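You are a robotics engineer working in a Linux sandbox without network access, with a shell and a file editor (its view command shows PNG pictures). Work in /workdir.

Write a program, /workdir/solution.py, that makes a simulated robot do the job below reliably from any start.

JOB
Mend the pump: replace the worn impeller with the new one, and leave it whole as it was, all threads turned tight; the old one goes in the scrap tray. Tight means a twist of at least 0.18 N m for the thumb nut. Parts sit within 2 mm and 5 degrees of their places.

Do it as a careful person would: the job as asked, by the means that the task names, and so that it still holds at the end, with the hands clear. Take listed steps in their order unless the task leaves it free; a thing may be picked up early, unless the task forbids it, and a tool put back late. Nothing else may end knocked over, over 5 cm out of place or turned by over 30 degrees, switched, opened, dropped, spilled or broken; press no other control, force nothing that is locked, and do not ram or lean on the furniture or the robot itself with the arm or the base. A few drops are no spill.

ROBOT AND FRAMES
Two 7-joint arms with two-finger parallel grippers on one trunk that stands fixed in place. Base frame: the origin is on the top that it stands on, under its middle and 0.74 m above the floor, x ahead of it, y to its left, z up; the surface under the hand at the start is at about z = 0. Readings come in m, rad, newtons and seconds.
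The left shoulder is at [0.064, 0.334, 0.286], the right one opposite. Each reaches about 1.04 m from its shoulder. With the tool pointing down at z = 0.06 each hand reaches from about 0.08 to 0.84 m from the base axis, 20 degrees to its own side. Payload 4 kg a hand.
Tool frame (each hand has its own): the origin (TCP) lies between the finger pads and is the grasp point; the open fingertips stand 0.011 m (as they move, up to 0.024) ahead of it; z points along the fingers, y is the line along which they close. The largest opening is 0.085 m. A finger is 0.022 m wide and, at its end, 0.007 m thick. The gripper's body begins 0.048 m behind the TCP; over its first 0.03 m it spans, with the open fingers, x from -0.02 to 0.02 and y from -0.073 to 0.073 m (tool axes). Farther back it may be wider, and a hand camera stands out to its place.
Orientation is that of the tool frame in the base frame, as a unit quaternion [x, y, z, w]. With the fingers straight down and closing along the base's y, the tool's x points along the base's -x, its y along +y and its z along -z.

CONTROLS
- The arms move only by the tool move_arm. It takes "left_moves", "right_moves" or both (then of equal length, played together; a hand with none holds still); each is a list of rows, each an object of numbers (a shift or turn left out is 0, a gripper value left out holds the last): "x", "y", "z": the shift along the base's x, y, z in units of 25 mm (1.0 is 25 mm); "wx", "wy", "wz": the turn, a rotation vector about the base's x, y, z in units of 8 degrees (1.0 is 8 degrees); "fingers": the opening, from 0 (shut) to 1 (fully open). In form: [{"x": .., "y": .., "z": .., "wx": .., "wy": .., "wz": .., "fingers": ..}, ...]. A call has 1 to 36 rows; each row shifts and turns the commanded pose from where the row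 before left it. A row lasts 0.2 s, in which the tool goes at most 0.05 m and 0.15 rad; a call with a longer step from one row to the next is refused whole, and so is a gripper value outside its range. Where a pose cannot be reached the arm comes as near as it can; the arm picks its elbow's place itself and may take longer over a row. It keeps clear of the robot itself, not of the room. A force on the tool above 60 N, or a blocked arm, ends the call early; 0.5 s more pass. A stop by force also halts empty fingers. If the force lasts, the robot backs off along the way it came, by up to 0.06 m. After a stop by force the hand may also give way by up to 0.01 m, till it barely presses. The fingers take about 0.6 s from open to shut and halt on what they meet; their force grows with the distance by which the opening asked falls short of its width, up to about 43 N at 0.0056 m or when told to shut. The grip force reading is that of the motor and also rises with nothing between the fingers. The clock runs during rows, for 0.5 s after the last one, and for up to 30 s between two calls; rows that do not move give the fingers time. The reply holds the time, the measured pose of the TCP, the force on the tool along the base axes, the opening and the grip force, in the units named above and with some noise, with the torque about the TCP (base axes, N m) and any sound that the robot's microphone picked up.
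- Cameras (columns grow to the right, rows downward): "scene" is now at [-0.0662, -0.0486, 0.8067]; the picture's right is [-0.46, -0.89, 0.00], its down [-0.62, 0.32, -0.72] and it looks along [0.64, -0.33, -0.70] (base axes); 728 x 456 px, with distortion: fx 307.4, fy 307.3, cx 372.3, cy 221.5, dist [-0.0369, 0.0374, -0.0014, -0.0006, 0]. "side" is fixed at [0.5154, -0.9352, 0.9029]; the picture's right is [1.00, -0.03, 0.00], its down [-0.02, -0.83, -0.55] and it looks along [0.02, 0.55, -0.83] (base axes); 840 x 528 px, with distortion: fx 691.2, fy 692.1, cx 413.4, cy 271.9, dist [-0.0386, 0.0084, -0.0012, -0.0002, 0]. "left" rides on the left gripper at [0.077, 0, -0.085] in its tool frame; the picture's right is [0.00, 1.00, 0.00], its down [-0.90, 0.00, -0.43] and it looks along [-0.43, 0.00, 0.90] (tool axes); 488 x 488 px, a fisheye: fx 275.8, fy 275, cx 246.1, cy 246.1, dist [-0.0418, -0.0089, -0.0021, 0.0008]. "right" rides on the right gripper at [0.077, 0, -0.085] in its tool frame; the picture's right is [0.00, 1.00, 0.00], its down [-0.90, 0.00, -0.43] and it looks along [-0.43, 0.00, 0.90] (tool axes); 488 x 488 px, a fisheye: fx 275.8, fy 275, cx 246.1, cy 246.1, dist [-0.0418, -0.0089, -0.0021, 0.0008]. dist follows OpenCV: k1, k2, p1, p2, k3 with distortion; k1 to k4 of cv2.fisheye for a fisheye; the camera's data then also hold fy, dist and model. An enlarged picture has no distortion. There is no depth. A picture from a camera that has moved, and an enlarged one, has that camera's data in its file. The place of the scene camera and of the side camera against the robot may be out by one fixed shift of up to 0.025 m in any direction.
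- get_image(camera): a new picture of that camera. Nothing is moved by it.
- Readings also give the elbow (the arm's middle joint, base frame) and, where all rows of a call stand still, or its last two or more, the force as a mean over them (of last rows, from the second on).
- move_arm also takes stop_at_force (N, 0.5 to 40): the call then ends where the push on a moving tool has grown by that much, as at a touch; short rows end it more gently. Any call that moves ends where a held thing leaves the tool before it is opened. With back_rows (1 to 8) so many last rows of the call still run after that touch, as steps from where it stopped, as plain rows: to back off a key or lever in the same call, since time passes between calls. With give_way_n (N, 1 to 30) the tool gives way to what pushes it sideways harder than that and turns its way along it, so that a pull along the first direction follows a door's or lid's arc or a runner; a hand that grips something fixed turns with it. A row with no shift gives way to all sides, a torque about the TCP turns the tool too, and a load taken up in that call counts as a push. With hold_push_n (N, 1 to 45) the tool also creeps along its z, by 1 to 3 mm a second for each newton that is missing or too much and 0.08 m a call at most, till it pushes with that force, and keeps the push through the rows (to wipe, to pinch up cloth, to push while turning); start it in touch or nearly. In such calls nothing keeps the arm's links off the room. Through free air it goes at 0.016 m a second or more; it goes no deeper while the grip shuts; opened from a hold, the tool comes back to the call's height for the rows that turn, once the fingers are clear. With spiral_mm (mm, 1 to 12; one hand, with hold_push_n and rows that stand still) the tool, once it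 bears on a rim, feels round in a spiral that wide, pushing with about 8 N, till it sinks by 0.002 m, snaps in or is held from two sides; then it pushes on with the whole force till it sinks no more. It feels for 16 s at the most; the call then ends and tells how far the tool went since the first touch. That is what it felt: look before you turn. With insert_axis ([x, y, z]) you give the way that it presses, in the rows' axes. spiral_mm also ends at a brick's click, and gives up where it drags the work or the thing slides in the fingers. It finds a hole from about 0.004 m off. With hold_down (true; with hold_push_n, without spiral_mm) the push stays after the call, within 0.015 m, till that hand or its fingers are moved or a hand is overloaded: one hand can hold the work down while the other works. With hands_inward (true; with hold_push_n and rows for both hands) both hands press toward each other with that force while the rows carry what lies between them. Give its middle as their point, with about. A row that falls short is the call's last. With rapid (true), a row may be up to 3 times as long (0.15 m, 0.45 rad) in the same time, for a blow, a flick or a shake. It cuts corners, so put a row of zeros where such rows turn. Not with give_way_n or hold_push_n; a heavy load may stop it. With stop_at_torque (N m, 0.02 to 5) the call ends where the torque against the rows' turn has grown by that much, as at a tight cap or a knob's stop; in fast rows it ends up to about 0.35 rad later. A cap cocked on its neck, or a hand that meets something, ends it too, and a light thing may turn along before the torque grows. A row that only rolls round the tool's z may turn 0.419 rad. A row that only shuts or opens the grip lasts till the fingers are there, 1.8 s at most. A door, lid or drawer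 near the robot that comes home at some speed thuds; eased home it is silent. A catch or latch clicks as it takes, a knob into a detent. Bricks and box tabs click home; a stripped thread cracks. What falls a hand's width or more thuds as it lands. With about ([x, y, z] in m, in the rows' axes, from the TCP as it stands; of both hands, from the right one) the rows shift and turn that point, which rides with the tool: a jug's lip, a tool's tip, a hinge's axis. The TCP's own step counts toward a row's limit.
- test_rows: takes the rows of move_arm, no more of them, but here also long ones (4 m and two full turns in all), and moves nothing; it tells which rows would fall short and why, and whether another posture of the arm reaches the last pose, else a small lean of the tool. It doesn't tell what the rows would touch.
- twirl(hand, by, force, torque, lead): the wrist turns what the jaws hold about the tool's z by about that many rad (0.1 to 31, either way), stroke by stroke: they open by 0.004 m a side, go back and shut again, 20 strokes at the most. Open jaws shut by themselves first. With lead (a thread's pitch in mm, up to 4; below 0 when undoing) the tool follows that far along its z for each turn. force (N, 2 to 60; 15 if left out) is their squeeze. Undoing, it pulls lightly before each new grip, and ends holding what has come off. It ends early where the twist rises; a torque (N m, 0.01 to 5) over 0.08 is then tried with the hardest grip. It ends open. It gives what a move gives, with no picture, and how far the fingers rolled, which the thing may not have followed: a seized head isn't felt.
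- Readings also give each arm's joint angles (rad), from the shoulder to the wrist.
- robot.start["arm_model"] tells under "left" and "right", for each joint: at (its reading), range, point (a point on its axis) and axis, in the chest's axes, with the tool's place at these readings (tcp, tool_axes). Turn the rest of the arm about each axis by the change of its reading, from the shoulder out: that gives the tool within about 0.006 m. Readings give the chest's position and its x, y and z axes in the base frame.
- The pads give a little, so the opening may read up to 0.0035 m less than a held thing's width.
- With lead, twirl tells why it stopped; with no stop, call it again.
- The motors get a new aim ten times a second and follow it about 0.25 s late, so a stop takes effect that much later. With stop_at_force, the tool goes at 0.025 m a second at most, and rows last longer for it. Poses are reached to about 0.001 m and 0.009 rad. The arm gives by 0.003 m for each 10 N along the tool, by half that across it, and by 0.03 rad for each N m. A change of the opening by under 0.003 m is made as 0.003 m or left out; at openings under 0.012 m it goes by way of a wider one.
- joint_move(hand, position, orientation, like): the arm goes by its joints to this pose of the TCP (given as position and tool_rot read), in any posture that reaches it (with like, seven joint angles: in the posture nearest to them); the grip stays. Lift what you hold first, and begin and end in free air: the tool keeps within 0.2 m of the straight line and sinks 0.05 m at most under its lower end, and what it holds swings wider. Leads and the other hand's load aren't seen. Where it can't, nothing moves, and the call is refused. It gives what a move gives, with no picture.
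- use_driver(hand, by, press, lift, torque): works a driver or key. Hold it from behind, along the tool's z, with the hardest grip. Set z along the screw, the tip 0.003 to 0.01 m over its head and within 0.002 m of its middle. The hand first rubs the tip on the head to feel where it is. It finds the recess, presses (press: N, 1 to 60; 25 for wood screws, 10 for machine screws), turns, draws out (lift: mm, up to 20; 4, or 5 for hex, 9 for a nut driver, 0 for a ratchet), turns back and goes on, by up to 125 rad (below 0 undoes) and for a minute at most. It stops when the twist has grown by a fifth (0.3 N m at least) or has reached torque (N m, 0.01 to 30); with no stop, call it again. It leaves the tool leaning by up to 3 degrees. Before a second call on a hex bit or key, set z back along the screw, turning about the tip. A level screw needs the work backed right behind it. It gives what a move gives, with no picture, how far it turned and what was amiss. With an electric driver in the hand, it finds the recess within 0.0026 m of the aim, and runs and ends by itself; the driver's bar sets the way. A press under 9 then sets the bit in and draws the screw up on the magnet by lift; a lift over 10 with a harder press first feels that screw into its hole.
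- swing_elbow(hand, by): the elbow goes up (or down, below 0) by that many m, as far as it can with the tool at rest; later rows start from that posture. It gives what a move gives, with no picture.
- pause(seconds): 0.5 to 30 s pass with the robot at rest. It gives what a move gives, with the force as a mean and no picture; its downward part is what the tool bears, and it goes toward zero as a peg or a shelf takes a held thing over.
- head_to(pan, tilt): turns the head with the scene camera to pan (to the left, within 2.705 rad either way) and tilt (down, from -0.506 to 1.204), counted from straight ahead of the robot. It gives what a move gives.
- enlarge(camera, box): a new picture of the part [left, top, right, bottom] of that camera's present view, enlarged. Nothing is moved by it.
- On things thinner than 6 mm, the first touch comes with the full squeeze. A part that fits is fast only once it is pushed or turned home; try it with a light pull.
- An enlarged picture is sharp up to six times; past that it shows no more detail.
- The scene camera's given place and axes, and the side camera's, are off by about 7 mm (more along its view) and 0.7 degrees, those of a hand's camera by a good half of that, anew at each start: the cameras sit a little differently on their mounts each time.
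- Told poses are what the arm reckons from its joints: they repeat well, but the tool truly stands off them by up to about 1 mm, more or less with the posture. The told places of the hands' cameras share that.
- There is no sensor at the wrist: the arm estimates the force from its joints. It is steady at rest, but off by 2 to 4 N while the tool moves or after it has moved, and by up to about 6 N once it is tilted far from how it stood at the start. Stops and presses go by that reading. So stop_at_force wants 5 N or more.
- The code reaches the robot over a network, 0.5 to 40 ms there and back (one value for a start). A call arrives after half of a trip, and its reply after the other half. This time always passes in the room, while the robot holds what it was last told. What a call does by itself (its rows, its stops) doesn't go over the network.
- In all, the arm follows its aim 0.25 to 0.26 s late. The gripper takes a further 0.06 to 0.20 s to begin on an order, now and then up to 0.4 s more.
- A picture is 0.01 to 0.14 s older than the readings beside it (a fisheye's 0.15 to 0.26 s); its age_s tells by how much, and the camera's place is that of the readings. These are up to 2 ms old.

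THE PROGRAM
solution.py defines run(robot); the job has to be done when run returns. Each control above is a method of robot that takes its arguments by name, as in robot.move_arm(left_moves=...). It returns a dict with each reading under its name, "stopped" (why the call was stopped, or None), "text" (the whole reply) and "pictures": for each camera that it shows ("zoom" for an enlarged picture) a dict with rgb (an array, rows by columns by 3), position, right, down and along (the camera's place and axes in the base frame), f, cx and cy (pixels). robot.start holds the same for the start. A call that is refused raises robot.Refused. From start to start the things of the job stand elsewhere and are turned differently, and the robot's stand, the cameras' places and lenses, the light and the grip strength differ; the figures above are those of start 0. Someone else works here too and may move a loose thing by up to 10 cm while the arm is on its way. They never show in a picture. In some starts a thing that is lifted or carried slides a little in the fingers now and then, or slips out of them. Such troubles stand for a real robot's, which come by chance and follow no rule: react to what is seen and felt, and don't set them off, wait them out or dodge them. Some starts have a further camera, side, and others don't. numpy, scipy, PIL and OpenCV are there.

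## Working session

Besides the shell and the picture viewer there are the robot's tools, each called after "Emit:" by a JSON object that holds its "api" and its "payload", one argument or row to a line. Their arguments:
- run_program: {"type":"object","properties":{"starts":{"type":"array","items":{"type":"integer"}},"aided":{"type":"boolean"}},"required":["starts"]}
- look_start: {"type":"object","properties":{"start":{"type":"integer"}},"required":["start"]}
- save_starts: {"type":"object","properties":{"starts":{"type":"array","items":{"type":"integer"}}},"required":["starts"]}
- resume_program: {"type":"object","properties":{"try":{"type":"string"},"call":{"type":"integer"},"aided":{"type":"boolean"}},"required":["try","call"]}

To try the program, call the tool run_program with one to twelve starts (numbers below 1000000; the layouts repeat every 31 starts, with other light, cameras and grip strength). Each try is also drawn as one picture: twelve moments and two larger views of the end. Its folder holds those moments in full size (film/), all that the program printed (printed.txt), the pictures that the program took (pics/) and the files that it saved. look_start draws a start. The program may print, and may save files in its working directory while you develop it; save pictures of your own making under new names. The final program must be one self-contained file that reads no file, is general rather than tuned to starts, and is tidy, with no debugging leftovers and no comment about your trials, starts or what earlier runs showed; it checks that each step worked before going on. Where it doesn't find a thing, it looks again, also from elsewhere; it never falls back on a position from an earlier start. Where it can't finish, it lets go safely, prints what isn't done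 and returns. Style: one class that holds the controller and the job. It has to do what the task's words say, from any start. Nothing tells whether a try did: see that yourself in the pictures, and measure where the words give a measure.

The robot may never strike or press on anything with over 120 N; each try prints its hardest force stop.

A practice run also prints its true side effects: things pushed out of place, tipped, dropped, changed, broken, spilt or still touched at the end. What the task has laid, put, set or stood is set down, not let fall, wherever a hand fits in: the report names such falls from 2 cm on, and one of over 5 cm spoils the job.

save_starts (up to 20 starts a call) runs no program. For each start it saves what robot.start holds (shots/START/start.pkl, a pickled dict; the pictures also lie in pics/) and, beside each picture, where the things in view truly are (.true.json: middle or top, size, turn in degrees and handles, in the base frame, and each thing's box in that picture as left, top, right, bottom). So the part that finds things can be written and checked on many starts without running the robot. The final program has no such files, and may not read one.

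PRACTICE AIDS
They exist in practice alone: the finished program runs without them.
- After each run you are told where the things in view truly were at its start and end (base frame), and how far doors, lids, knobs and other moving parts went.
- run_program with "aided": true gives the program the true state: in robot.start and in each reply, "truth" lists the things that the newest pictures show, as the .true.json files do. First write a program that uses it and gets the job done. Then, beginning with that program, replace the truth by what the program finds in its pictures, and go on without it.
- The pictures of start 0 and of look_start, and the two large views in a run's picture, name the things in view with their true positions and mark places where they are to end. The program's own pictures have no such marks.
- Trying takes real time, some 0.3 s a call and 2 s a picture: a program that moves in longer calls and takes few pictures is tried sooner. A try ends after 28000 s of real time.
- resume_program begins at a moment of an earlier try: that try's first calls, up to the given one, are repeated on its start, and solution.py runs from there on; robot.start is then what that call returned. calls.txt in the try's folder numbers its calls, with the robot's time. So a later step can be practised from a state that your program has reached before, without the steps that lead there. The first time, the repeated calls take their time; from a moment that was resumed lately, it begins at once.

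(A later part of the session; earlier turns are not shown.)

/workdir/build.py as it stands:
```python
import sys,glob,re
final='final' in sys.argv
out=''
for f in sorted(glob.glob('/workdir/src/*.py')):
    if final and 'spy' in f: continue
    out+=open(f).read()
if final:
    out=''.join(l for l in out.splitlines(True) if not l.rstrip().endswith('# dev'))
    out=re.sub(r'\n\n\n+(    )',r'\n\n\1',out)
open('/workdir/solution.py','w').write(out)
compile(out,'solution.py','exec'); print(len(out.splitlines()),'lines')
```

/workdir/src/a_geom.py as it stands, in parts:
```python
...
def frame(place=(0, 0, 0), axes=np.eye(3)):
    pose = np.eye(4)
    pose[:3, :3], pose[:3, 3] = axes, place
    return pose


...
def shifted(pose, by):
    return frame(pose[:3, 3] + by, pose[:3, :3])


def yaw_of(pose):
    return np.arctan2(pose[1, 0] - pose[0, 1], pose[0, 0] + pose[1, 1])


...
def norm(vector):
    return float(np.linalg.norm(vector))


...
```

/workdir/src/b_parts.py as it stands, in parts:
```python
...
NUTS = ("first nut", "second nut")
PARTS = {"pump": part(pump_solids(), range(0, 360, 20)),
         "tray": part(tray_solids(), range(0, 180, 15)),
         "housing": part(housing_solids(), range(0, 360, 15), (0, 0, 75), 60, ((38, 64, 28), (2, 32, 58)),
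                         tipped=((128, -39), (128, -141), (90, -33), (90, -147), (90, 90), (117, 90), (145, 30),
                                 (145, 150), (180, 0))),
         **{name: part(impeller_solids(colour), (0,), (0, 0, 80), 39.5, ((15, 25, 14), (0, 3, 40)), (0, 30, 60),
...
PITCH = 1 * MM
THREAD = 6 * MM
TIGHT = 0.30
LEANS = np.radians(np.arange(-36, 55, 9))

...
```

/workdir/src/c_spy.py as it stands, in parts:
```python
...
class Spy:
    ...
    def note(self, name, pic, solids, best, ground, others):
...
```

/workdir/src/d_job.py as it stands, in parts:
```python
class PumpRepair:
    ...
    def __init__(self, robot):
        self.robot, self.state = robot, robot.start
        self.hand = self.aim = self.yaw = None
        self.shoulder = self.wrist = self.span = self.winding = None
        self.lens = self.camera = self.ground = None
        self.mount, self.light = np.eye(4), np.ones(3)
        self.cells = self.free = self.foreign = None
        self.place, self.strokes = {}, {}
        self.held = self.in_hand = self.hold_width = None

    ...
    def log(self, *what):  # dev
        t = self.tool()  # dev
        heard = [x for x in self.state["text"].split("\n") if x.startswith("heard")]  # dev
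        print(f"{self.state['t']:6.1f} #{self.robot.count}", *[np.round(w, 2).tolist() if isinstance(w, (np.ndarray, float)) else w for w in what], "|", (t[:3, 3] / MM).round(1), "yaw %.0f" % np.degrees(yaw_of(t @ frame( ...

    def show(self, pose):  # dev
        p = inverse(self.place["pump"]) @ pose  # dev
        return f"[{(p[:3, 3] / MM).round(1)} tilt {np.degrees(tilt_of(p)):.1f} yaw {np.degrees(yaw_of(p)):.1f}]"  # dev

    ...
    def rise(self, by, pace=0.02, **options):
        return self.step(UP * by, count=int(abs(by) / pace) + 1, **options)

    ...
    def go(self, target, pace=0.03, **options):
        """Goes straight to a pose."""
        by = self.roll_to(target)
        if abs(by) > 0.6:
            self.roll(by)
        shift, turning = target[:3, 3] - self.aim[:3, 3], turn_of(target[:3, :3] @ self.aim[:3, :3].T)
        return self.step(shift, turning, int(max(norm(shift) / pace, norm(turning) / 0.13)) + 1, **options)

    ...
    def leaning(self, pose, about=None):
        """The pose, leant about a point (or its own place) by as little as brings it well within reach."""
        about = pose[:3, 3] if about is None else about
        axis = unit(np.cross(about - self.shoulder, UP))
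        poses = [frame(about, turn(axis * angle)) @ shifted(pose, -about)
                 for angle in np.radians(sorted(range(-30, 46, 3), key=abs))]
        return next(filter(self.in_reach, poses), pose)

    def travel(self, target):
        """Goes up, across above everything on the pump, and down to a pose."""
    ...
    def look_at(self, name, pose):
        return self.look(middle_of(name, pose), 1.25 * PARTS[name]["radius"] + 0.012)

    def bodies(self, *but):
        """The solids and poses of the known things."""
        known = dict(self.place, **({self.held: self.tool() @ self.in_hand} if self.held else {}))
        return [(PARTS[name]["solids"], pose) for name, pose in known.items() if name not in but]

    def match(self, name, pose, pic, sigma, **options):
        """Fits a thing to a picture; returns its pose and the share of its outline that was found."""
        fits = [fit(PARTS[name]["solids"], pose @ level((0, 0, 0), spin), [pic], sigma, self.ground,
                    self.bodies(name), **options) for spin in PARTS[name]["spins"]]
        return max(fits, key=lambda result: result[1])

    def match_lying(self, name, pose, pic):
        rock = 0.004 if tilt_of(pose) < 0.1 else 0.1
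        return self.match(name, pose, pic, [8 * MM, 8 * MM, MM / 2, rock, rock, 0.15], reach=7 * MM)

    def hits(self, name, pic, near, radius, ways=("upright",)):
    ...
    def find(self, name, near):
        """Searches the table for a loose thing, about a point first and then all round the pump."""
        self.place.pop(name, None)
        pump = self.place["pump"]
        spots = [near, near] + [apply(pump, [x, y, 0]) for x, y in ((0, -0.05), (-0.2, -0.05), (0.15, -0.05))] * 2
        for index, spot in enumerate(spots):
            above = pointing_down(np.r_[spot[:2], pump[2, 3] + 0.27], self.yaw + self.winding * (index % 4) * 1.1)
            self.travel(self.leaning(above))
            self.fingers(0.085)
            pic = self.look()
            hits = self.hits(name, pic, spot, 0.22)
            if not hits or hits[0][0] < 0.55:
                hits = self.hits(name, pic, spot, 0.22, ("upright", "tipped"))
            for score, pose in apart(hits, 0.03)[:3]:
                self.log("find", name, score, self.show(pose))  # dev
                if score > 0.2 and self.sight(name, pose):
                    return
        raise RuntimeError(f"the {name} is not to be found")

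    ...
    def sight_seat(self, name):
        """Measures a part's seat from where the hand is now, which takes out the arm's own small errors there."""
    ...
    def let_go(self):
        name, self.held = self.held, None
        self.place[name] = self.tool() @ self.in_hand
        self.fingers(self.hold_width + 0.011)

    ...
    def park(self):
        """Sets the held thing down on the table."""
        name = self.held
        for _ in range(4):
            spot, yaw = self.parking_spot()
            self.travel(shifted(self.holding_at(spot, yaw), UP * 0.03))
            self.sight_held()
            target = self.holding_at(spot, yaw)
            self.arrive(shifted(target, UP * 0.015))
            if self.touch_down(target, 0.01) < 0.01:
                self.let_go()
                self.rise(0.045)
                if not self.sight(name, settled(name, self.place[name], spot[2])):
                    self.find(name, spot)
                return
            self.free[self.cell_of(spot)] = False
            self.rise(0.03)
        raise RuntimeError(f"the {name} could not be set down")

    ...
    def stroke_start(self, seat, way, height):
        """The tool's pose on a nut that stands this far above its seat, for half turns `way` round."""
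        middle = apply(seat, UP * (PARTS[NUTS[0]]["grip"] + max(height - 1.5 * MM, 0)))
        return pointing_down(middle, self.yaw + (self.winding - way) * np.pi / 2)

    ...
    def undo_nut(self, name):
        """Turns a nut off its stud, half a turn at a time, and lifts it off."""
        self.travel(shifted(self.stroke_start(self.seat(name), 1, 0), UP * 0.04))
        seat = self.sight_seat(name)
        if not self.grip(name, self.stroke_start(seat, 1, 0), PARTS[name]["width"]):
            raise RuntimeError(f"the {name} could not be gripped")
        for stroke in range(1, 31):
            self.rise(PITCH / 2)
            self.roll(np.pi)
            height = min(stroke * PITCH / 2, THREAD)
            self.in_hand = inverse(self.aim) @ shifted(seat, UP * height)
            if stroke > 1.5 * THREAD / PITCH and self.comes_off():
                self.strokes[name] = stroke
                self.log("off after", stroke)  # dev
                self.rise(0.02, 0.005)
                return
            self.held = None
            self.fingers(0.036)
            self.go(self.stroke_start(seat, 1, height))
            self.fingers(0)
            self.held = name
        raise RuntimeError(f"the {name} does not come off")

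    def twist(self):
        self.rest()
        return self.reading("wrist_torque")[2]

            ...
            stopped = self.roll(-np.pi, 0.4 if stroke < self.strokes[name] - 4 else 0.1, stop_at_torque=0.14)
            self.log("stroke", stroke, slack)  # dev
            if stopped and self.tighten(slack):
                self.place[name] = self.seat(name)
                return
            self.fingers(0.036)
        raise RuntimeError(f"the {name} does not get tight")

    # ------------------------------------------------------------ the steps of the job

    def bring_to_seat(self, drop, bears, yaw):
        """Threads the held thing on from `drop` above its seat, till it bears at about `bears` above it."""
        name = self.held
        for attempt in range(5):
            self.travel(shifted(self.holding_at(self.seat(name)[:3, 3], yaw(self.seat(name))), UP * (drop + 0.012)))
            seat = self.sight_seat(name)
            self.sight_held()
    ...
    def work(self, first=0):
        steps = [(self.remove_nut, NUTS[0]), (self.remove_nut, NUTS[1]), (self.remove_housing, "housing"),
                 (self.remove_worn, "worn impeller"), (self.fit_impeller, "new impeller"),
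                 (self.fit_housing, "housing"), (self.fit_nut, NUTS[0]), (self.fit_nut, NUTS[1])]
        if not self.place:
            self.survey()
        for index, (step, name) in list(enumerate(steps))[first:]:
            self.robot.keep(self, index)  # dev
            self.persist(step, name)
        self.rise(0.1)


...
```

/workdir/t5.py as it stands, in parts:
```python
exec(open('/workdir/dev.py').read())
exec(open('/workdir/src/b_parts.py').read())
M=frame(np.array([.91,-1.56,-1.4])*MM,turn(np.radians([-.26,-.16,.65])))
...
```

```bash
cd /workdir; cat > exp_head.py <<'EOF'
import numpy as np
from scipy.spatial.transform import Rotation as R
np.set_printoptions(suppress=True, linewidth=250, precision=2)
class X:
    def __init__(s,robot,h): s.r,s.h=robot,h
    def yaw(s,st):
        m=R.from_quat(st[s.h+'_tool_rot']).as_matrix()@np.diag([-1,1,-1]); return np.degrees(np.arctan2(m[1,0]-m[0,1],m[0,0]+m[1,1]))
    def nut(s,st):
        p=np.array(st[s.h+'_position']); t=s.r.get_image(camera=s.h)['truth']
        c=[x for x in t if x['name']=='thumb nut']
        if not c: return None
        x=min(c,key=lambda x:np.linalg.norm(np.array(x['middle'])-p))
        return x['middle'][2],[v for k,v in x.items() if 'turn' in k]
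    def read(s,tag,n=8,pic=True):
        ss=[s.r.pause(seconds=0.5) for _ in range(n)]; h=s.h
        t=np.array([x[h+'_wrist_torque'][2] for x in ss])
        print(tag,'yaw %.1f'%s.yaw(ss[-1]),'z',ss[-1][h+'_position'][2],'F',ss[-1][h+'_mean force'],'w',ss[-1][h+'_gripper_width'],'gf',ss[-1][h+'_finger_force'],'mean %.3f sd %.3f'%(t.mean(),t.std()),s.nut(ss[-1]) if pic else '')
        return ss[-1]
    def mv(s,rows,**k): return s.r.move_arm(**{s.h+'_moves':rows},**k)
    def roll(s,deg,per=20,**k):
        n=int(abs(deg)/per)+1; return s.mv([{'wz':deg/8/n}]*n,**k)
    def fingers(s,w): return s.mv([{'fingers':w/85}])
EOF
cat exp_head.py - > solution.py <<'EOF'
def run(robot):
    x=X(robot,'left')
    print(robot.get_image(camera='left')['truth'][:2])
    x.read('start')
    for i in range(5):
        x.roll(-10); x.read('step')
    x.fingers(36); x.read('open',2)
    x.roll(150); x.read('back',2); x.fingers(0); x.read('shut')
    for i in range(15):
        x.roll(-10); x.read('step')
    x.fingers(36); x.read('open',2)
EOF
```

```text
(no output)
```

Emit:
{"api": "resume_program", "payload": {
  "try": "017_start2",
  "call": 724,
  "aided": true
}}

```text
start 2: the program crashed; ended at 902 s after 10 calls; force stops 0; side effects: pump nut0 is still touched; pump worn was dropped, not set down; picture: runs/019_start2/film.png
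truly, at the start (base frame, m): pump gasket middle [0.524, 0.523, 0.074], turned 45.0 degrees; pump housing middle [0.512, 0.534, 0.107], turned 45.0 degrees; new impeller middle [0.412, 0.385, 0.013], turned -32.0 degrees; thumb nut middle [0.498, 0.478, 0.116], turned 45.0 degrees; thumb nut middle [0.568, 0.549, 0.116], turned 45.0 degrees; scrap tray top [0.652, 0.659, 0.004], turned 37.0 degrees; pump leaflet middle [0.288, 0.644, 0.133], turned 49.0 degrees; scrap tray middle [0.652, 0.659, 0.013], turned 37.0 degrees
truly, at the end (base frame, m): pump gasket middle [0.524, 0.523, 0.074], turned 45.0 degrees; pump housing middle [0.512, 0.534, 0.107], turned 45.0 degrees; new impeller middle [0.524, 0.523, 0.093], turned -32.0 degrees; thumb nut middle [0.498, 0.478, 0.116], turned -134.0 degrees; thumb nut middle [0.695, 0.514, 0.007], turned -134.0 degrees; worn impeller middle [0.667, 0.684, 0.017], turned -86.0 degrees; scrap tray top [0.669, 0.673, 0.004], turned 40.0 degrees; pump leaflet middle [0.288, 0.644, 0.133], turned 49.0 degrees; scrap tray middle [0.669, 0.673, 0.013], turned 40.0 degrees
[{'name': 'pump gasket', 'centre': [0.524, 0.523, 0.074], 'size': [0.06, 0.06, 0.003], 'yaw': 45.0, 'tilt': 0, 'foot_top_z': [0.072, 0.075]}, {'name': 'pump housing', 'centre': [0.512, 0.534, 0.107], 'size': [0.115, 0.09, 0.064], 'yaw': 45.0, 'tilt': 0, 'foot_top_z': [0.075, 0.139]}]
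Traceback (most recent call last):
  File "solution.py", line 26, in run
    x.read('start')
    ~~~~~~^^^^^^^^^
  File "solution.py", line 17, in read
    print(tag,'yaw %.1f'%s.yaw(ss[-1]),'z',ss[-1][h+'_position'][2],'F',ss[-1][h+'_mean force'],'w',ss[-1][h+'_gripper_width'],'gf',ss[-1][h+'_finger_force'],'mean %.3f sd %.3f'%(t.mean(),t.std()),s.nut(ss[-1]) if pic else '')
                                                                                                                                                                                                     ~~~~~^^^^^^^^
  File "solution.py", line 12, in nut
    x=min(c,key=lambda x:np.linalg.norm(np.array(x['middle'])-p))
  File "solution.py", line 12, in <lambda>
    x=min(c,key=lambda x:np.linalg.norm(np.array(x['middle'])-p))
                                                 ~^^^^^^^^^^
KeyError: 'middle'
```

```bash
cd /workdir; sed -i "s/x\['middle'\]/x['centre']/g; s/\[v for k,v in x.items() if 'turn' in k\]/x['yaw'],x['foot_top_z']/" exp_head.py solution.py; grep -n centre solution.py
```

```text
12:        x=min(c,key=lambda x:np.linalg.norm(np.array(x['centre'])-p))
13:        return x['centre'][2],x['yaw'],x['foot_top_z']
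```

Emit:
{"api": "resume_program", "payload": {
  "try": "017_start2",
  "call": 724,
  "aided": true
}}

```text
start 2: the program ran to its end; ended at 1100 s after 232 calls; force stops 0; side effects: pump worn was dropped, not set down; picture: runs/020_start2/film.png
truly, at the start (base frame, m): pump gasket middle [0.524, 0.523, 0.074], turned 45.0 degrees; pump housing middle [0.512, 0.534, 0.107], turned 45.0 degrees; new impeller middle [0.412, 0.385, 0.013], turned -32.0 degrees; thumb nut middle [0.498, 0.478, 0.116], turned 45.0 degrees; thumb nut middle [0.568, 0.549, 0.116], turned 45.0 degrees; scrap tray top [0.652, 0.659, 0.004], turned 37.0 degrees; pump leaflet middle [0.288, 0.644, 0.133], turned 49.0 degrees; scrap tray middle [0.652, 0.659, 0.013], turned 37.0 degrees
truly, at the end (base frame, m): pump gasket middle [0.524, 0.523, 0.074], turned 45.0 degrees; pump housing middle [0.512, 0.534, 0.107], turned 45.0 degrees; thumb nut middle [0.498, 0.478, 0.116], turned 180.0 degrees; thumb nut middle [0.695, 0.514, 0.007], turned -134.0 degrees; worn impeller middle [0.667, 0.684, 0.017], turned -86.0 degrees; scrap tray top [0.669, 0.673, 0.004], turned 40.0 degrees; pump leaflet middle [0.288, 0.644, 0.133], turned 49.0 degrees; scrap tray middle [0.669, 0.673, 0.013], turned 40.0 degrees
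[-1.25, 0.23, -0.04] w 0.0253 gf 50.4 mean 0.614 sd 0.094 (0.116, -159.0, [0.109, 0.123])
step yaw 172.8 z 0.1331 F [-2.95, 1.35, 0.07] w 0.0255 gf 49.6 mean 0.324 sd 0.098 (0.116, -164.0, [0.109, 0.123])
step yaw 162.3 z 0.1329 F [-4.51, 2.07, 0.27] w 0.026 gf 49.6 mean 0.200 sd 0.100 (0.116, -164.0, [0.109, 0.123])
open yaw 162.2 z 0.1328 F [0.61, -0.46, -0.73] w 0.0365 gf 0.0 mean 0.075 sd 0.005 (0.116, -164.0, [0.109, 0.123])
back yaw -48.0 z 0.1328 F [0.36, -0.52, 0.21] w 0.0365 gf 0.0 mean 0.315 sd 0.005 (0.116, -164.0, [0.109, 0.123])
shut yaw -48.1 z 0.1331 F [2.33, 1.13, 0.49] w 0.026 gf 49.6 mean 0.153 sd 0.085 (0.116, -164.0, [0.109, 0.123])
step yaw -57.9 z 0.1329 F [2.88, 3.75, -0.98] w 0.0253 gf 49.9 mean 0.254 sd 0.093 (0.116, -164.0, [0.109, 0.123])
step yaw -67.0 z 0.1329 F [2.39, 5.76, -0.15] w 0.0255 gf 50.0 mean 0.714 sd 0.120 (0.116, -166.0, [0.109, 0.123])
step yaw -77.3 z 0.133 F [3.23, 6.97, -0.66] w 0.026 gf 50.4 mean 0.275 sd 0.180 (0.116, -169.0, [0.109, 0.123])
step yaw -88.1 z 0.1323 F [4.08, 6.7, -0.36] w 0.0255 gf 49.8 mean 0.162 sd 0.091 (0.116, -173.0, [0.109, 0.123])
step yaw -97.9 z 0.1322 F [4.57, 5.27, -0.91] w 0.0248 gf 49.7 mean 0.256 sd 0.082 (0.116, -173.0, [0.109, 0.123])
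step yaw -107.9 z 0.1322 F [3.52, 1.88, -1.55] w 0.0255 gf 49.5 mean 0.359 sd 0.181 (0.116, -173.0, [0.109, 0.123])
step yaw -118.2 z 0.1323 F [3.23, -1.71, -0.76] w 0.0255 gf 49.9 mean 0.204 sd 0.139 (0.116, -173.0, [0.109, 0.123])
step yaw -128.0 z 0.132 F [4.45, -0.2, -1.41] w 0.0248 gf 49.8 mean 0.316 sd 0.127 (0.116, -173.0, [0.109, 0.123])
step yaw -137.5 z 0.1322 F [1.0, -0.05, -1.1] w 0.0255 gf 49.8 mean 0.292 sd 0.151 (0.116, -174.0, [0.109, 0.123])
step yaw -148.0 z 0.1323 F [0.56, 1.25, -0.3] w 0.0255 gf 49.9 mean 0.214 sd 0.092 (0.116, -174.0, [0.109, 0.123])
step yaw -157.7 z 0.1325 F [0.05, 1.02, -0.82] w 0.0253 gf 49.6 mean 0.365 sd 0.145 (0.116, -174.0, [0.109, 0.123])
step yaw -167.8 z 0.1326 F [-1.84, 1.96, -1.21] w 0.0255 gf 49.9 mean 0.146 sd 0.066 (0.116, -176.0, [0.109, 0.123])
step yaw -177.5 z 0.1329 F [-2.26, 1.72, -1.32] w 0.026 gf 49.4 mean 0.336 sd 0.103 (0.116, 180.0, [0.109, 0.123])
step yaw 172.2 z 0.133 F [-5.57, 2.57, -0.56] w 0.0255 gf 49.9 mean 0.126 sd 0.100 (0.116, 180.0, [0.109, 0.123])
step yaw 162.8 z 0.1332 F [-5.71, 3.61, -1.59] w 0.0253 gf 50.2 mean 0.522 sd 0.080 (0.116, 180.0, [0.109, 0.123])
open yaw 162.8 z 0.1328 F [0.59, 0.29, -1.74] w 0.036 gf 0.1 mean 0.135 sd 0.005 (0.116, 180.0, [0.109, 0.123])
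```

```bash
cd /workdir; sed -n 2,8p runs/020_start2/printed.txt | cut -c1-200
```

```text
start yaw -148.0 z 0.1325 F [0.89, -0.66, -0.2] w 0.0253 gf 49.4 mean 0.256 sd 0.090 (0.116, -134.0, [0.109, 0.123])
step yaw -157.9 z 0.1324 F [1.3, -0.95, -0.69] w 0.0248 gf 49.5 mean -0.001 sd 0.140 (0.116, -143.0, [0.109, 0.123])
step yaw -167.8 z 0.1323 F [-0.58, 0.49, -0.03] w 0.0253 gf 50.0 mean 0.196 sd 0.099 (0.116, -152.0, [0.109, 0.123])
step yaw -177.1 z 0.1331 F [-1.25, 0.23, -0.04] w 0.0253 gf 50.4 mean 0.614 sd 0.094 (0.116, -159.0, [0.109, 0.123])
step yaw 172.8 z 0.1331 F [-2.95, 1.35, 0.07] w 0.0255 gf 49.6 mean 0.324 sd 0.098 (0.116, -164.0, [0.109, 0.123])
step yaw 162.3 z 0.1329 F [-4.51, 2.07, 0.27] w 0.026 gf 49.6 mean 0.200 sd 0.100 (0.116, -164.0, [0.109, 0.123])
open yaw 162.2 z 0.1328 F [0.61, -0.46, -0.73] w 0.0365 gf 0.0 mean 0.075 sd 0.005 (0.116, -164.0, [0.109, 0.123])
```

```bash
cd /workdir; cat exp_head.py - > solution.py <<'EOF'
def run(robot):
    x=X(robot,'left')
    x.roll(45); x.fingers(36); x.roll(60); x.read('open',2)
    for w in (24.8,24,23,22,21,20,0):
        x.fingers(w); x.read('free w%.1f'%w,8,False); x.fingers(36)
    for w in (24.5,23.5,22.5,21.5,0):
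        x.fingers(w); x.read('grip w%.1f'%w,4)
        for i in range(12):
            x.roll(-7.5); x.read('  step',4,i%2==1)
        x.fingers(36); x.read('open',2); x.roll(90)
EOF
```

```text
(no output)
```

Emit:
{"api": "resume_program", "payload": {
  "try": "017_start2",
  "call": 724,
  "aided": true
}}

```text
start 2: the program ran to its end; ended at 1313 s after 461 calls; force stops 0; side effects: pump worn was dropped, not set down; picture: runs/021_start2/film.png
truly, at the start (base frame, m): pump gasket middle [0.524, 0.523, 0.074], turned 45.0 degrees; pump housing middle [0.512, 0.534, 0.107], turned 45.0 degrees; new impeller middle [0.412, 0.385, 0.013], turned -32.0 degrees; thumb nut middle [0.498, 0.478, 0.116], turned 45.0 degrees; thumb nut middle [0.568, 0.549, 0.116], turned 45.0 degrees; scrap tray top [0.652, 0.659, 0.004], turned 37.0 degrees; pump leaflet middle [0.288, 0.644, 0.133], turned 49.0 degrees; scrap tray middle [0.652, 0.659, 0.013], turned 37.0 degrees
truly, at the end (base frame, m): pump gasket middle [0.524, 0.523, 0.074], turned 45.0 degrees; pump housing middle [0.512, 0.534, 0.107], turned 45.0 degrees; new impeller middle [0.524, 0.523, 0.093], turned -32.0 degrees; thumb nut middle [0.498, 0.478, 0.116], turned -173.0 degrees; thumb nut middle [0.695, 0.514, 0.007], turned -134.0 degrees; worn impeller middle [0.667, 0.684, 0.017], turned -86.0 degrees; scrap tray top [0.669, 0.673, 0.004], turned 40.0 degrees; pump leaflet middle [0.288, 0.644, 0.133], turned 49.0 degrees; scrap tray middle [0.669, 0.673, 0.013], turned 40.0 degrees
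.055 
  step yaw -72.4 z 0.1333 F [4.28, 9.05, 0.08] w 0.0255 gf 19.1 mean 0.338 sd 0.016 (0.116, -153.0, [0.109, 0.123])
  step yaw -80.0 z 0.1328 F [5.54, 7.47, -0.21] w 0.0253 gf 19.0 mean 0.145 sd 0.052 
  step yaw -87.4 z 0.1328 F [4.45, 8.14, 0.78] w 0.0255 gf 20.3 mean 0.163 sd 0.036 (0.116, -156.0, [0.109, 0.123])
  step yaw -95.3 z 0.1327 F [5.53, 5.29, 0.02] w 0.026 gf 21.4 mean 0.348 sd 0.032 
  step yaw -102.8 z 0.1324 F [3.78, 1.65, -0.15] w 0.0255 gf 20.2 mean 0.082 sd 0.008 (0.116, -156.0, [0.109, 0.123])
  step yaw -110.4 z 0.1325 F [4.55, 2.14, -0.06] w 0.0253 gf 18.0 mean 0.165 sd 0.067 
  step yaw -117.7 z 0.1325 F [4.02, 1.43, 0.04] w 0.0255 gf 20.3 mean 0.295 sd 0.023 (0.116, -156.0, [0.109, 0.123])
  step yaw -125.2 z 0.1326 F [2.87, -0.04, -0.17] w 0.026 gf 21.3 mean 0.110 sd 0.012 
  step yaw -133.1 z 0.1325 F [2.83, -0.43, -0.83] w 0.0255 gf 20.2 mean 0.110 sd 0.029 (0.116, -156.0, [0.109, 0.123])
open yaw -133.1 z 0.1324 F [0.46, 0.69, -0.7] w 0.0365 gf 0.0 mean 0.090 sd 0.000 (0.116, -156.0, [0.109, 0.123])
grip w0.0 yaw -42.9 z 0.1331 F [3.5, 2.55, -0.03] w 0.0255 gf 49.4 mean 0.005 sd 0.021 (0.116, -156.0, [0.109, 0.123])
  step yaw -49.8 z 0.1333 F [4.08, 3.26, -0.25] w 0.0253 gf 49.9 mean 0.292 sd 0.087 
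  step yaw -56.8 z 0.1334 F [1.56, 5.09, -0.48] w 0.0253 gf 50.0 mean 0.538 sd 0.125 (0.116, -159.0, [0.109, 0.123])
  step yaw -64.5 z 0.1332 F [1.84, 3.92, -0.58] w 0.0255 gf 50.4 mean 0.547 sd 0.225 
  step yaw -71.9 z 0.1329 F [2.58, 7.23, -0.77] w 0.026 gf 50.1 mean 0.602 sd 0.108 (0.116, -166.0, [0.109, 0.123])
  step yaw -79.6 z 0.1329 F [2.09, 7.83, -1.15] w 0.026 gf 50.5 mean 0.448 sd 0.093 
  step yaw -87.7 z 0.1324 F [3.77, 9.99, -0.5] w 0.0255 gf 49.8 mean 0.120 sd 0.046 (0.116, -171.0, [0.109, 0.123])
  step yaw -95.3 z 0.1322 F [4.11, 6.64, 0.41] w 0.0253 gf 49.7 mean 0.212 sd 0.074 
  step yaw -102.3 z 0.1323 F [3.88, 5.42, 0.07] w 0.0255 gf 49.6 mean 0.387 sd 0.115 (0.116, -172.0, [0.109, 0.123])
  step yaw -110.1 z 0.132 F [3.69, 1.97, 0.16] w 0.026 gf 49.4 mean 0.247 sd 0.111 
  step yaw -118.0 z 0.1322 F [3.39, -0.54, -0.42] w 0.0255 gf 49.5 mean 0.120 sd 0.102 (0.116, -172.0, [0.109, 0.123])
  step yaw -125.3 z 0.1322 F [5.03, 0.86, -0.24] w 0.0253 gf 49.7 mean -0.045 sd 0.086 
  step yaw -132.6 z 0.1321 F [1.65, 1.16, -0.71] w 0.0255 gf 49.7 mean 0.390 sd 0.072 (0.116, -173.0, [0.109, 0.123])
open yaw -133.1 z 0.1332 F [1.93, 0.67, -1.27] w 0.036 gf 0.2 mean 0.050 sd 0.000 (0.116, -173.0, [0.109, 0.123])
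```

```bash
cd /workdir; cat runs/021_start2/printed.txt | sed -e 's/ z 0.1[0-9]* F \[[^]]*\]//; s/, \[0.109, 0.123\]//; s/(0.116, //' | cut -c1-100
```

```text
open yaw -43.1 w 0.036 gf 0.1 mean 0.050 sd 0.000 -89.0)
free w24.8 yaw -43.0 w 0.0253 gf 1.7 mean 0.007 sd 0.004 
free w24.0 yaw -43.1 w 0.0253 gf 2.9 mean 0.117 sd 0.010 
free w23.0 yaw -43.0 w 0.0253 gf 18.4 mean 0.143 sd 0.007 
free w22.0 yaw -42.9 w 0.0253 gf 19.2 mean 0.071 sd 0.006 
free w21.0 yaw -42.9 w 0.0253 gf 18.3 mean 0.095 sd 0.012 
free w20.0 yaw -42.9 w 0.0253 gf 24.1 mean -0.015 sd 0.005 
free w0.0 yaw -43.1 w 0.0253 gf 49.7 mean 0.080 sd 0.012 
grip w24.5 yaw -43.0 w 0.0253 gf 0.9 mean 0.025 sd 0.005 -89.0)
  step yaw -50.4 w 0.0253 gf 2.1 mean -0.013 sd 0.004 
  step yaw -57.9 w 0.0253 gf 1.6 mean 0.180 sd 0.000 -102.0)
  step yaw -65.5 w 0.0253 gf 1.8 mean 0.017 sd 0.004 
  step yaw -73.0 w 0.0253 gf 2.2 mean 0.133 sd 0.004 -114.0)
  step yaw -80.5 w 0.0255 gf 3.9 mean 0.185 sd 0.011 
  step yaw -87.9 w 0.026 gf 6.2 mean 0.170 sd 0.012 -119.0)
  step yaw -95.3 w 0.026 gf 4.4 mean 0.120 sd 0.000 
  step yaw -102.9 w 0.0253 gf 2.4 mean 0.053 sd 0.004 -121.0)
  step yaw -110.2 w 0.0253 gf 2.5 mean 0.150 sd 0.000 
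  step yaw -118.0 w 0.026 gf 3.9 mean 0.300 sd 0.047 -121.0)
  step yaw -125.6 w 0.026 gf 4.3 mean 0.025 sd 0.005 
  step yaw -132.8 w 0.0255 gf 4.5 mean 0.082 sd 0.008 -122.0)
open yaw -132.8 w 0.036 gf 0.0 mean 0.090 sd 0.000 -122.0)
grip w23.5 yaw -42.8 w 0.0255 gf 18.6 mean 0.158 sd 0.004 -122.0)
  step yaw -50.2 w 0.0253 gf 17.7 mean 0.183 sd 0.052 
  step yaw -57.5 w 0.0253 gf 17.2 mean 0.215 sd 0.061 -133.0)
  step yaw -65.1 w 0.0253 gf 17.0 mean 0.373 sd 0.036 
  step yaw -72.4 w 0.0255 gf 17.6 mean 0.213 sd 0.079 -143.0)
  step yaw -79.9 w 0.0255 gf 18.4 mean 0.235 sd 0.035 
  step yaw -87.7 w 0.026 gf 19.0 mean 0.173 sd 0.035 -146.0)
  step yaw -95.6 w 0.0255 gf 18.2 mean 0.160 sd 0.044 
  step yaw -102.7 w 0.0253 gf 16.9 mean 0.273 sd 0.033 -147.0)
  step yaw -110.1 w 0.0255 gf 19.0 mean 0.355 sd 0.023 
  step yaw -117.7 w 0.026 gf 19.6 mean 0.318 sd 0.059 -147.0)
  step yaw -125.4 w 0.0255 gf 17.9 mean -0.002 sd 0.033 
  step yaw -132.8 w 0.0253 gf 17.0 mean 0.043 sd 0.066 -147.0)
open yaw -132.8 w 0.0365 gf 0.0 mean 0.035 sd 0.005 -147.0)
grip w22.5 yaw -42.9 w 0.0253 gf 18.9 mean -0.050 sd 0.048 -147.0)
  step yaw -49.7 w 0.0255 gf 19.8 mean 0.165 sd 0.044 
  step yaw -57.2 w 0.026 gf 20.7 mean 0.260 sd 0.016 -148.0)
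  step yaw -64.8 w 0.0255 gf 20.1 mean 0.337 sd 0.022 
  step yaw -72.6 w 0.0253 gf 19.3 mean 0.368 sd 0.069 -148.0)
  step yaw -80.0 w 0.0255 gf 19.8 mean 0.300 sd 0.019 
  step yaw -87.9 w 0.026 gf 21.0 mean 0.175 sd 0.026 -152.0)
  step yaw -95.3 w 0.026 gf 20.8 mean 0.268 sd 0.058 
  step yaw -102.9 w 0.0253 gf 18.8 mean -0.045 sd 0.068 -152.0)
  step yaw -110.1 w 0.0253 gf 19.1 mean 0.198 sd 0.074 
  step yaw -117.6 w 0.0255 gf 21.1 mean 0.188 sd 0.050 -152.0)
  step yaw -125.4 w 0.026 gf 20.6 mean 0.198 sd 0.033 
  step yaw -133.1 w 0.0253 gf 18.8 mean 0.193 sd 0.080 -152.0)
open yaw -133.1 w 0.0365 gf 0.0 mean 0.230 sd 0.000 -152.0)
grip w21.5 yaw -43.1 w 0.0253 gf 19.6 mean 0.205 sd 0.026 -152.0)
  step yaw -49.8 w 0.0253 gf 18.8 mean 0.277 sd 0.018 
  step yaw -57.1 w 0.0255 gf 20.5 mean 0.237 sd 0.033 -153.0)
  step yaw -64.6 w 0.026 gf 20.9 mean 0.290 sd 0.055 
  step yaw -72.4 w 0.0255 gf 19.1 mean 0.338 sd 0.016 -153.0)
  step yaw -80.0 w 0.0253 gf 19.0 mean 0.145 sd 0.052 
  step yaw -87.4 w 0.0255 gf 20.3 mean 0.163 sd 0.036 -156.0)
  step yaw -95.3 w 0.026 gf 21.4 mean 0.348 sd 0.032 
  step yaw -102.8 w 0.0255 gf 20.2 mean 0.082 sd 0.008 -156.0)
  step yaw -110.4 w 0.0253 gf 18.0 mean 0.165 sd 0.067 
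  step yaw -117.7 w 0.0255 gf 20.3 mean 0.295 sd 0.023 -156.0)
  step yaw -125.2 w 0.026 gf 21.3 mean 0.110 sd 0.012 
  step yaw -133.1 w 0.0255 gf 20.2 mean 0.110 sd 0.029 -156.0)
open yaw -133.1 w 0.0365 gf 0.0 mean 0.090 sd 0.000 -156.0)
grip w0.0 yaw -42.9 w 0.0255 gf 49.4 mean 0.005 sd 0.021 -156.0)
  step yaw -49.8 w 0.0253 gf 49.9 mean 0.292 sd 0.087 
  step yaw -56.8 w 0.0253 gf 50.0 mean 0.538 sd 0.125 -159.0)
  step yaw -64.5 w 0.0255 gf 50.4 mean 0.547 sd 0.225 
  step yaw -71.9 w 0.026 gf 50.1 mean 0.602 sd 0.108 -166.0)
  step yaw -79.6 w 0.026 gf 50.5 mean 0.448 sd 0.093 
  step yaw -87.7 w 0.0255 gf 49.8 mean 0.120 sd 0.046 -171.0)
  step yaw -95.3 w 0.0253 gf 49.7 mean 0.212 sd 0.074 
  step yaw -102.3 w 0.0255 gf 49.6 mean 0.387 sd 0.115 -172.0)
  step yaw -110.1 w 0.026 gf 49.4 mean 0.247 sd 0.111 
  step yaw -118.0 w 0.0255 gf 49.5 mean 0.120 sd 0.102 -172.0)
  step yaw -125.3 w 0.0253 gf 49.7 mean -0.045 sd 0.086 
  step yaw -132.6 w 0.0255 gf 49.7 mean 0.390 sd 0.072 -173.0)
open yaw -133.1 w 0.036 gf 0.2 mean 0.050 sd 0.000 -173.0)
```

```bash
cd /workdir; grep "sight.*nut" runs/017_start2/printed.txt | cut -c1-110; cat exp_head.py - > solution.py <<'EOF'
def run(robot):
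    x=X(robot,'left')
    x.fingers(36); x.roll(103)
    for i in range(14):
        x.fingers(0); s=x.roll(-180,per=6); 
        if 'heard' in s['text']: print([l for l in s['text'].split('\n') if 'heard' in l])
        x.fingers(36); x.read('open',1); x.roll(180)
    x.fingers(0)
    for i in range(10):
        x.roll(5); x.read('undo',6)
    x.fingers(36)
EOF
```

```text
 191.3 #131 sight first nut [[-128.8 -119.1    0.6] tilt 0.0 yaw 20.1] 0.99 [0.99] | [515.6 347.4  68.8] yaw -
 340.0 #235 sight second nut [[ 115.9 -126.8    0.7] tilt 0.0 yaw 15.7] 0.98 [0.98] | [695.1 514.2  69.2] yaw 
 527.5 #389 sight first nut [[-128.6 -119.3    0.6] tilt 0.0 yaw 20.1] 0.99 [0.99] | [515.1 347.5  70.4] yaw -
 914.7 #744 sight second nut [[ 115.9 -126.8    0.9] tilt 0.0 yaw 15.8] 0.99 [0.99] | [694.5 513.9  70.5] yaw 
```

Emit:
{"api": "resume_program", "payload": {
  "try": "017_start2",
  "call": 724,
  "aided": true
}}

```text
start 2: the program ran to its end; ended at 1161 s after 168 calls; force stops 0; side effects: pump worn was dropped, not set down; picture: runs/022_start2/film.png
truly, at the start (base frame, m): pump gasket middle [0.524, 0.523, 0.074], turned 45.0 degrees; pump housing middle [0.512, 0.534, 0.107], turned 45.0 degrees; new impeller middle [0.412, 0.385, 0.013], turned -32.0 degrees; thumb nut middle [0.498, 0.478, 0.116], turned 45.0 degrees; thumb nut middle [0.568, 0.549, 0.116], turned 45.0 degrees; scrap tray top [0.652, 0.659, 0.004], turned 37.0 degrees; pump leaflet middle [0.288, 0.644, 0.133], turned 49.0 degrees; scrap tray middle [0.652, 0.659, 0.013], turned 37.0 degrees
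truly, at the end (base frame, m): pump gasket middle [0.524, 0.523, 0.074], turned 45.0 degrees; pump housing middle [0.512, 0.534, 0.107], turned 45.0 degrees; thumb nut middle [0.498, 0.478, 0.116], turned 112.0 degrees; thumb nut middle [0.695, 0.514, 0.007], turned -134.0 degrees; worn impeller middle [0.667, 0.684, 0.017], turned -86.0 degrees; scrap tray top [0.669, 0.673, 0.004], turned 40.0 degrees; pump leaflet middle [0.288, 0.644, 0.133], turned 49.0 degrees; scrap tray middle [0.669, 0.673, 0.013], turned 40.0 degrees
 [0.109, 0.123])
open yaw 136.3 z 0.133 F [0.71, 1.33, -0.11] w 0.0365 gf 0.0 mean 0.020 sd 0.000 (0.116, 166.0, [0.109, 0.123])
open yaw 136.0 z 0.133 F [0.79, 0.3, -1.34] w 0.0365 gf 0.0 mean 0.160 sd 0.000 (0.116, 163.0, [0.109, 0.123])
open yaw 136.0 z 0.1329 F [0.15, -0.47, -1.18] w 0.036 gf 0.1 mean 0.090 sd 0.000 (0.116, 158.0, [0.109, 0.123])
open yaw 135.1 z 0.1328 F [0.56, 0.07, -1.79] w 0.036 gf 0.1 mean 0.130 sd 0.000 (0.116, 148.0, [0.109, 0.123])
open yaw 135.1 z 0.133 F [-0.29, -0.62, -1.39] w 0.0365 gf 0.0 mean 0.080 sd 0.000 (0.116, 136.0, [0.109, 0.123])
open yaw 135.3 z 0.133 F [-0.11, 0.1, -1.6] w 0.0365 gf 0.1 mean 0.180 sd 0.000 (0.116, 135.0, [0.109, 0.123])
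open yaw 135.2 z 0.133 F [-0.28, -0.46, -1.52] w 0.0365 gf 0.0 mean 0.090 sd 0.000 (0.116, 133.0, [0.109, 0.123])
open yaw 135.4 z 0.1331 F [0.34, 0.19, -0.96] w 0.0365 gf 0.0 mean 0.120 sd 0.000 (0.116, 130.0, [0.109, 0.123])
open yaw 135.3 z 0.1329 F [0.95, -0.21, -0.09] w 0.036 gf 0.2 mean 0.110 sd 0.000 (0.116, 128.0, [0.109, 0.123])
open yaw 135.2 z 0.133 F [0.13, -0.8, -1.02] w 0.036 gf 0.2 mean 0.070 sd 0.000 (0.116, 123.0, [0.109, 0.123])
open yaw 134.3 z 0.1327 F [0.08, -0.82, -0.06] w 0.036 gf 0.1 mean 0.030 sd 0.000 (0.116, 118.0, [0.109, 0.123])
open yaw 134.2 z 0.1329 F [1.15, -1.44, -0.23] w 0.036 gf 0.0 mean 0.000 sd 0.000 (0.116, 112.0, [0.109, 0.123])
undo yaw -41.8 z 0.133 F [3.43, 1.94, -0.15] w 0.026 gf 49.6 mean -0.290 sd 0.094 (0.116, 112.0, [0.109, 0.123])
undo yaw -36.6 z 0.1333 F [5.62, 1.57, -0.4] w 0.026 gf 49.9 mean -0.185 sd 0.080 (0.116, 112.0, [0.109, 0.123])
undo yaw -31.6 z 0.133 F [7.45, 0.9, -0.68] w 0.0255 gf 50.0 mean 0.002 sd 0.096 (0.116, 112.0, [0.109, 0.123])
undo yaw -26.5 z 0.1331 F [8.8, 1.63, -1.08] w 0.0253 gf 49.9 mean 0.000 sd 0.130 (0.116, 112.0, [0.109, 0.123])
undo yaw -21.9 z 0.1331 F [8.17, 0.19, -0.7] w 0.0253 gf 50.0 mean -0.195 sd 0.114 (0.116, 112.0, [0.109, 0.123])
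undo yaw -17.2 z 0.1332 F [9.65, 1.29, -0.82] w 0.0255 gf 49.7 mean -0.300 sd 0.053 (0.116, 112.0, [0.109, 0.123])
undo yaw -12.1 z 0.1331 F [11.8, 1.96, -0.52] w 0.026 gf 49.3 mean -0.337 sd 0.108 (0.116, 112.0, [0.109, 0.123])
undo yaw -6.8 z 0.1331 F [12.52, 1.43, 0.31] w 0.026 gf 50.2 mean -0.260 sd 0.146 (0.116, 112.0, [0.109, 0.123])
undo yaw -1.9 z 0.1331 F [14.82, 1.81, -0.1] w 0.0255 gf 50.3 mean -0.023 sd 0.068 (0.116, 112.0, [0.109, 0.123])
undo yaw 3.6 z 0.1331 F [13.86, 3.6, -0.44] w 0.0253 gf 49.7 mean 0.048 sd 0.077 (0.116, 112.0, [0.109, 0.123])
```

```bash
cd /workdir; cat runs/022_start2/printed.txt | sed -e 's/ z 0.1[0-9]* F \[[^]]*\]//; s/, \[0.109, 0.123\]//; s/(0.116, //' | cut -c1-100 | head -14
```

```text
open yaw 136.1 w 0.0365 gf 0.1 mean -0.080 sd 0.000 -169.0)
open yaw 135.3 w 0.036 gf 0.0 mean 0.080 sd 0.000 177.0)
open yaw 136.3 w 0.0365 gf 0.0 mean 0.020 sd 0.000 166.0)
open yaw 136.0 w 0.0365 gf 0.0 mean 0.160 sd 0.000 163.0)
open yaw 136.0 w 0.036 gf 0.1 mean 0.090 sd 0.000 158.0)
open yaw 135.1 w 0.036 gf 0.1 mean 0.130 sd 0.000 148.0)
open yaw 135.1 w 0.0365 gf 0.0 mean 0.080 sd 0.000 136.0)
open yaw 135.3 w 0.0365 gf 0.1 mean 0.180 sd 0.000 135.0)
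open yaw 135.2 w 0.0365 gf 0.0 mean 0.090 sd 0.000 133.0)
open yaw 135.4 w 0.0365 gf 0.0 mean 0.120 sd 0.000 130.0)
open yaw 135.3 w 0.036 gf 0.2 mean 0.110 sd 0.000 128.0)
open yaw 135.2 w 0.036 gf 0.2 mean 0.070 sd 0.000 123.0)
open yaw 134.3 w 0.036 gf 0.1 mean 0.030 sd 0.000 118.0)
open yaw 134.2 w 0.036 gf 0.0 mean 0.000 sd 0.000 112.0)
```

```bash
cd /workdir; grep "grip.*nut" runs/017_start2/printed.txt | cut -c1-130; python3 -c "
import cv2,numpy as np
a=cv2.imread('runs/017_start2/f0744.jpg')[120:370,120:370];b=cv2.imread('runs/017_start2/f0756.jpg')[120:370,120:370]
cv2.imwrite('v/m.png',cv2.resize(np.hstack([a,b]),None,fx=2,fy=2,interpolation=cv2.INTER_CUBIC))"
```

```text
  51.7 #38 grip first nut | [497.9 477.7 133.2] yaw 135 F [0.6 0.7 1.1] Tz 0.31 w 26.0 j7 0.166 el [0.25 0.66 0.46] 
 205.9 #142 grip second nut | [568.9 548.4 133.8] yaw 135 F [2.4 0.1 0.4] Tz 0.03 w 26.0 j7 0.592 el [0.27 0.61 0.52] 
 531.9 #393 grip first nut | [516.6 347.1  25.6] yaw -45 F [-0.3  0.5  0.3] Tz 0.15 w 25.5 j7 -1.536 el [0.36 0.18 0.55] 
 919.7 #748 grip second nut | [694.2 513.5  25.9] yaw -45 F [ 1.9 -0.8  0.8] Tz 0.16 w 26.0 j7 -1.559 el [0.47 0.29 0.35] 
```

View /workdir/v/m.png

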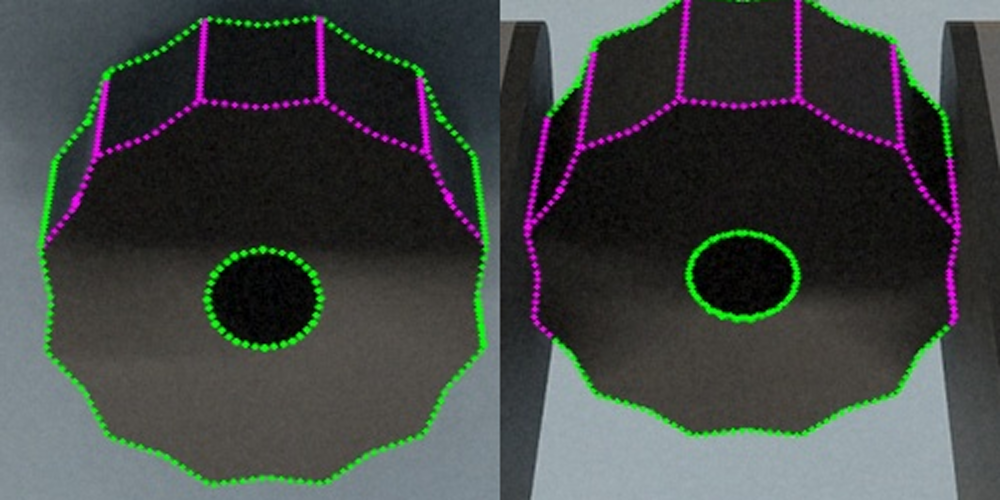

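```bash
cd /workdir; python3 - <<'EOF'
s=open('src/d_job.py').read()
a=s.index("    def twist(self):"); b=s.index("    # ------------------------------------------------------------ the steps of the job")
new='''    def sight_nut(self, name, seat, height):
        """Measures a nut on its stud; returns how far it stands above its seat and how its lobes are turned."""
        for _ in range(4):
            pose = shifted(seat, UP * height)
            pic = self.look_at(name, pose)
            pose, share = self.match(name, pose, pic, [MM, MM, 3 * MM, 0.01, 0.01, 0.15])
            self.robot.note(name, pic, PARTS[name]["solids"], (pose, share), self.ground, self.bodies(name))  # dev
            self.log("nut", self.show(pose), share)  # dev
            if share > 0.5:
                self.place[name] = pose
                return (pose - seat)[2, 3], yaw_of(pose)
            self.roll(-LOBE)
        raise LookupError(name)

    def run_down(self, seat, height):
        """Turns a nut down from this height with a light grip, which rides over the lobes once it is snug."""
        for left in np.arange(height, -PITCH / 2, -PITCH / 2):
            self.go(self.stroke_start(seat, -1, left))
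            self.fingers(0.022)
            self.rise(-PITCH)
            self.roll(-np.pi)
            self.fingers(0.036)

    def tighten(self, name):
        """Turns a nut on with the hardest grip till it stays behind the fingers, which takes some 0.4 N m."""
        self.travel(shifted(self.stroke_start(self.seat(name), -1, 0), UP * 0.04))
        self.fingers(0.036)
        seat = self.sight_seat(name)
        start = self.stroke_start(seat, -1, 0)
        for _ in range(12):
            self.go(start, 0.005)
            height, lobes = self.sight_nut(name, seat, 0)
            self.roll(-((yaw_of(self.aim @ frame(axes=DOWN)) - lobes) % LOBE))
            self.fingers(0)
            self.roll(-0.75 * LOBE, 0.05)
            self.log("firm", np.array([self.robot.pause(seconds=0.5)[self.hand + "_wrist_torque"][2] for _ in range(6)]))  # dev
            self.fingers(0.036)
            height, after = self.sight_nut(name, seat, 0)
            followed = (lobes - after + LOBE / 8) % LOBE - LOBE / 8
            self.log("followed", np.degrees(followed), height / MM)  # dev
            if followed < LOBE / 2:
                self.rise(0.04)
                return
            if followed > 0.66 * LOBE:
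                self.run_down(seat, 0)
        raise RuntimeError(f"the {name} does not get tight")

'''
s=s[:a]+new+s[b:]
s=s.replace('''        self.let_go()
        self.run_down(name, seat)
        self.rise(0.04)
''','''        self.let_go()
        self.run_down(seat, THREAD)
        self.sight_nut(name, seat, 0)
        self.rise(0.04)
''')
s=s.replace('''(self.fit_nut, NUTS[0]), (self.fit_nut, NUTS[1])]''','''(self.fit_nut, NUTS[0]), (self.fit_nut, NUTS[1]),
                 (self.tighten, NUTS[0]), (self.tighten, NUTS[1])]''')
s=s.replace('''                self.strokes[name] = stroke\n''','').replace("self.place, self.strokes = {}, {}","self.place = {}")
s=s.replace('''            self.travel(self.leaning(above))
            self.fingers(0.085)
''','''            self.travel(self.leaning(above))
            if not self.held:
                self.fingers(0.085)
''')
s=s.replace('''        return self.match(name, pose, pic, [8 * MM, 8 * MM, MM / 2, rock, rock, 0.15], reach=7 * MM)
''','''        sigma = [8 * MM, 8 * MM, MM / 2, rock, rock, 0.15]
        pose, share = self.match(name, pose, pic, sigma, reach=7 * MM)
        return (pose, share) if share > 0.85 else self.match(name, pose, pic, sigma, reach=7 * MM)
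''')
open('src/d_job.py','w').write(s)
s=open('src/b_parts.py').read()
s=s.replace("TIGHT = 0.30\n","LOBE = np.radians(30)\n")
open('src/b_parts.py','w').write(s)
EOF
python3 build.py
```

```text
1321 lines
```

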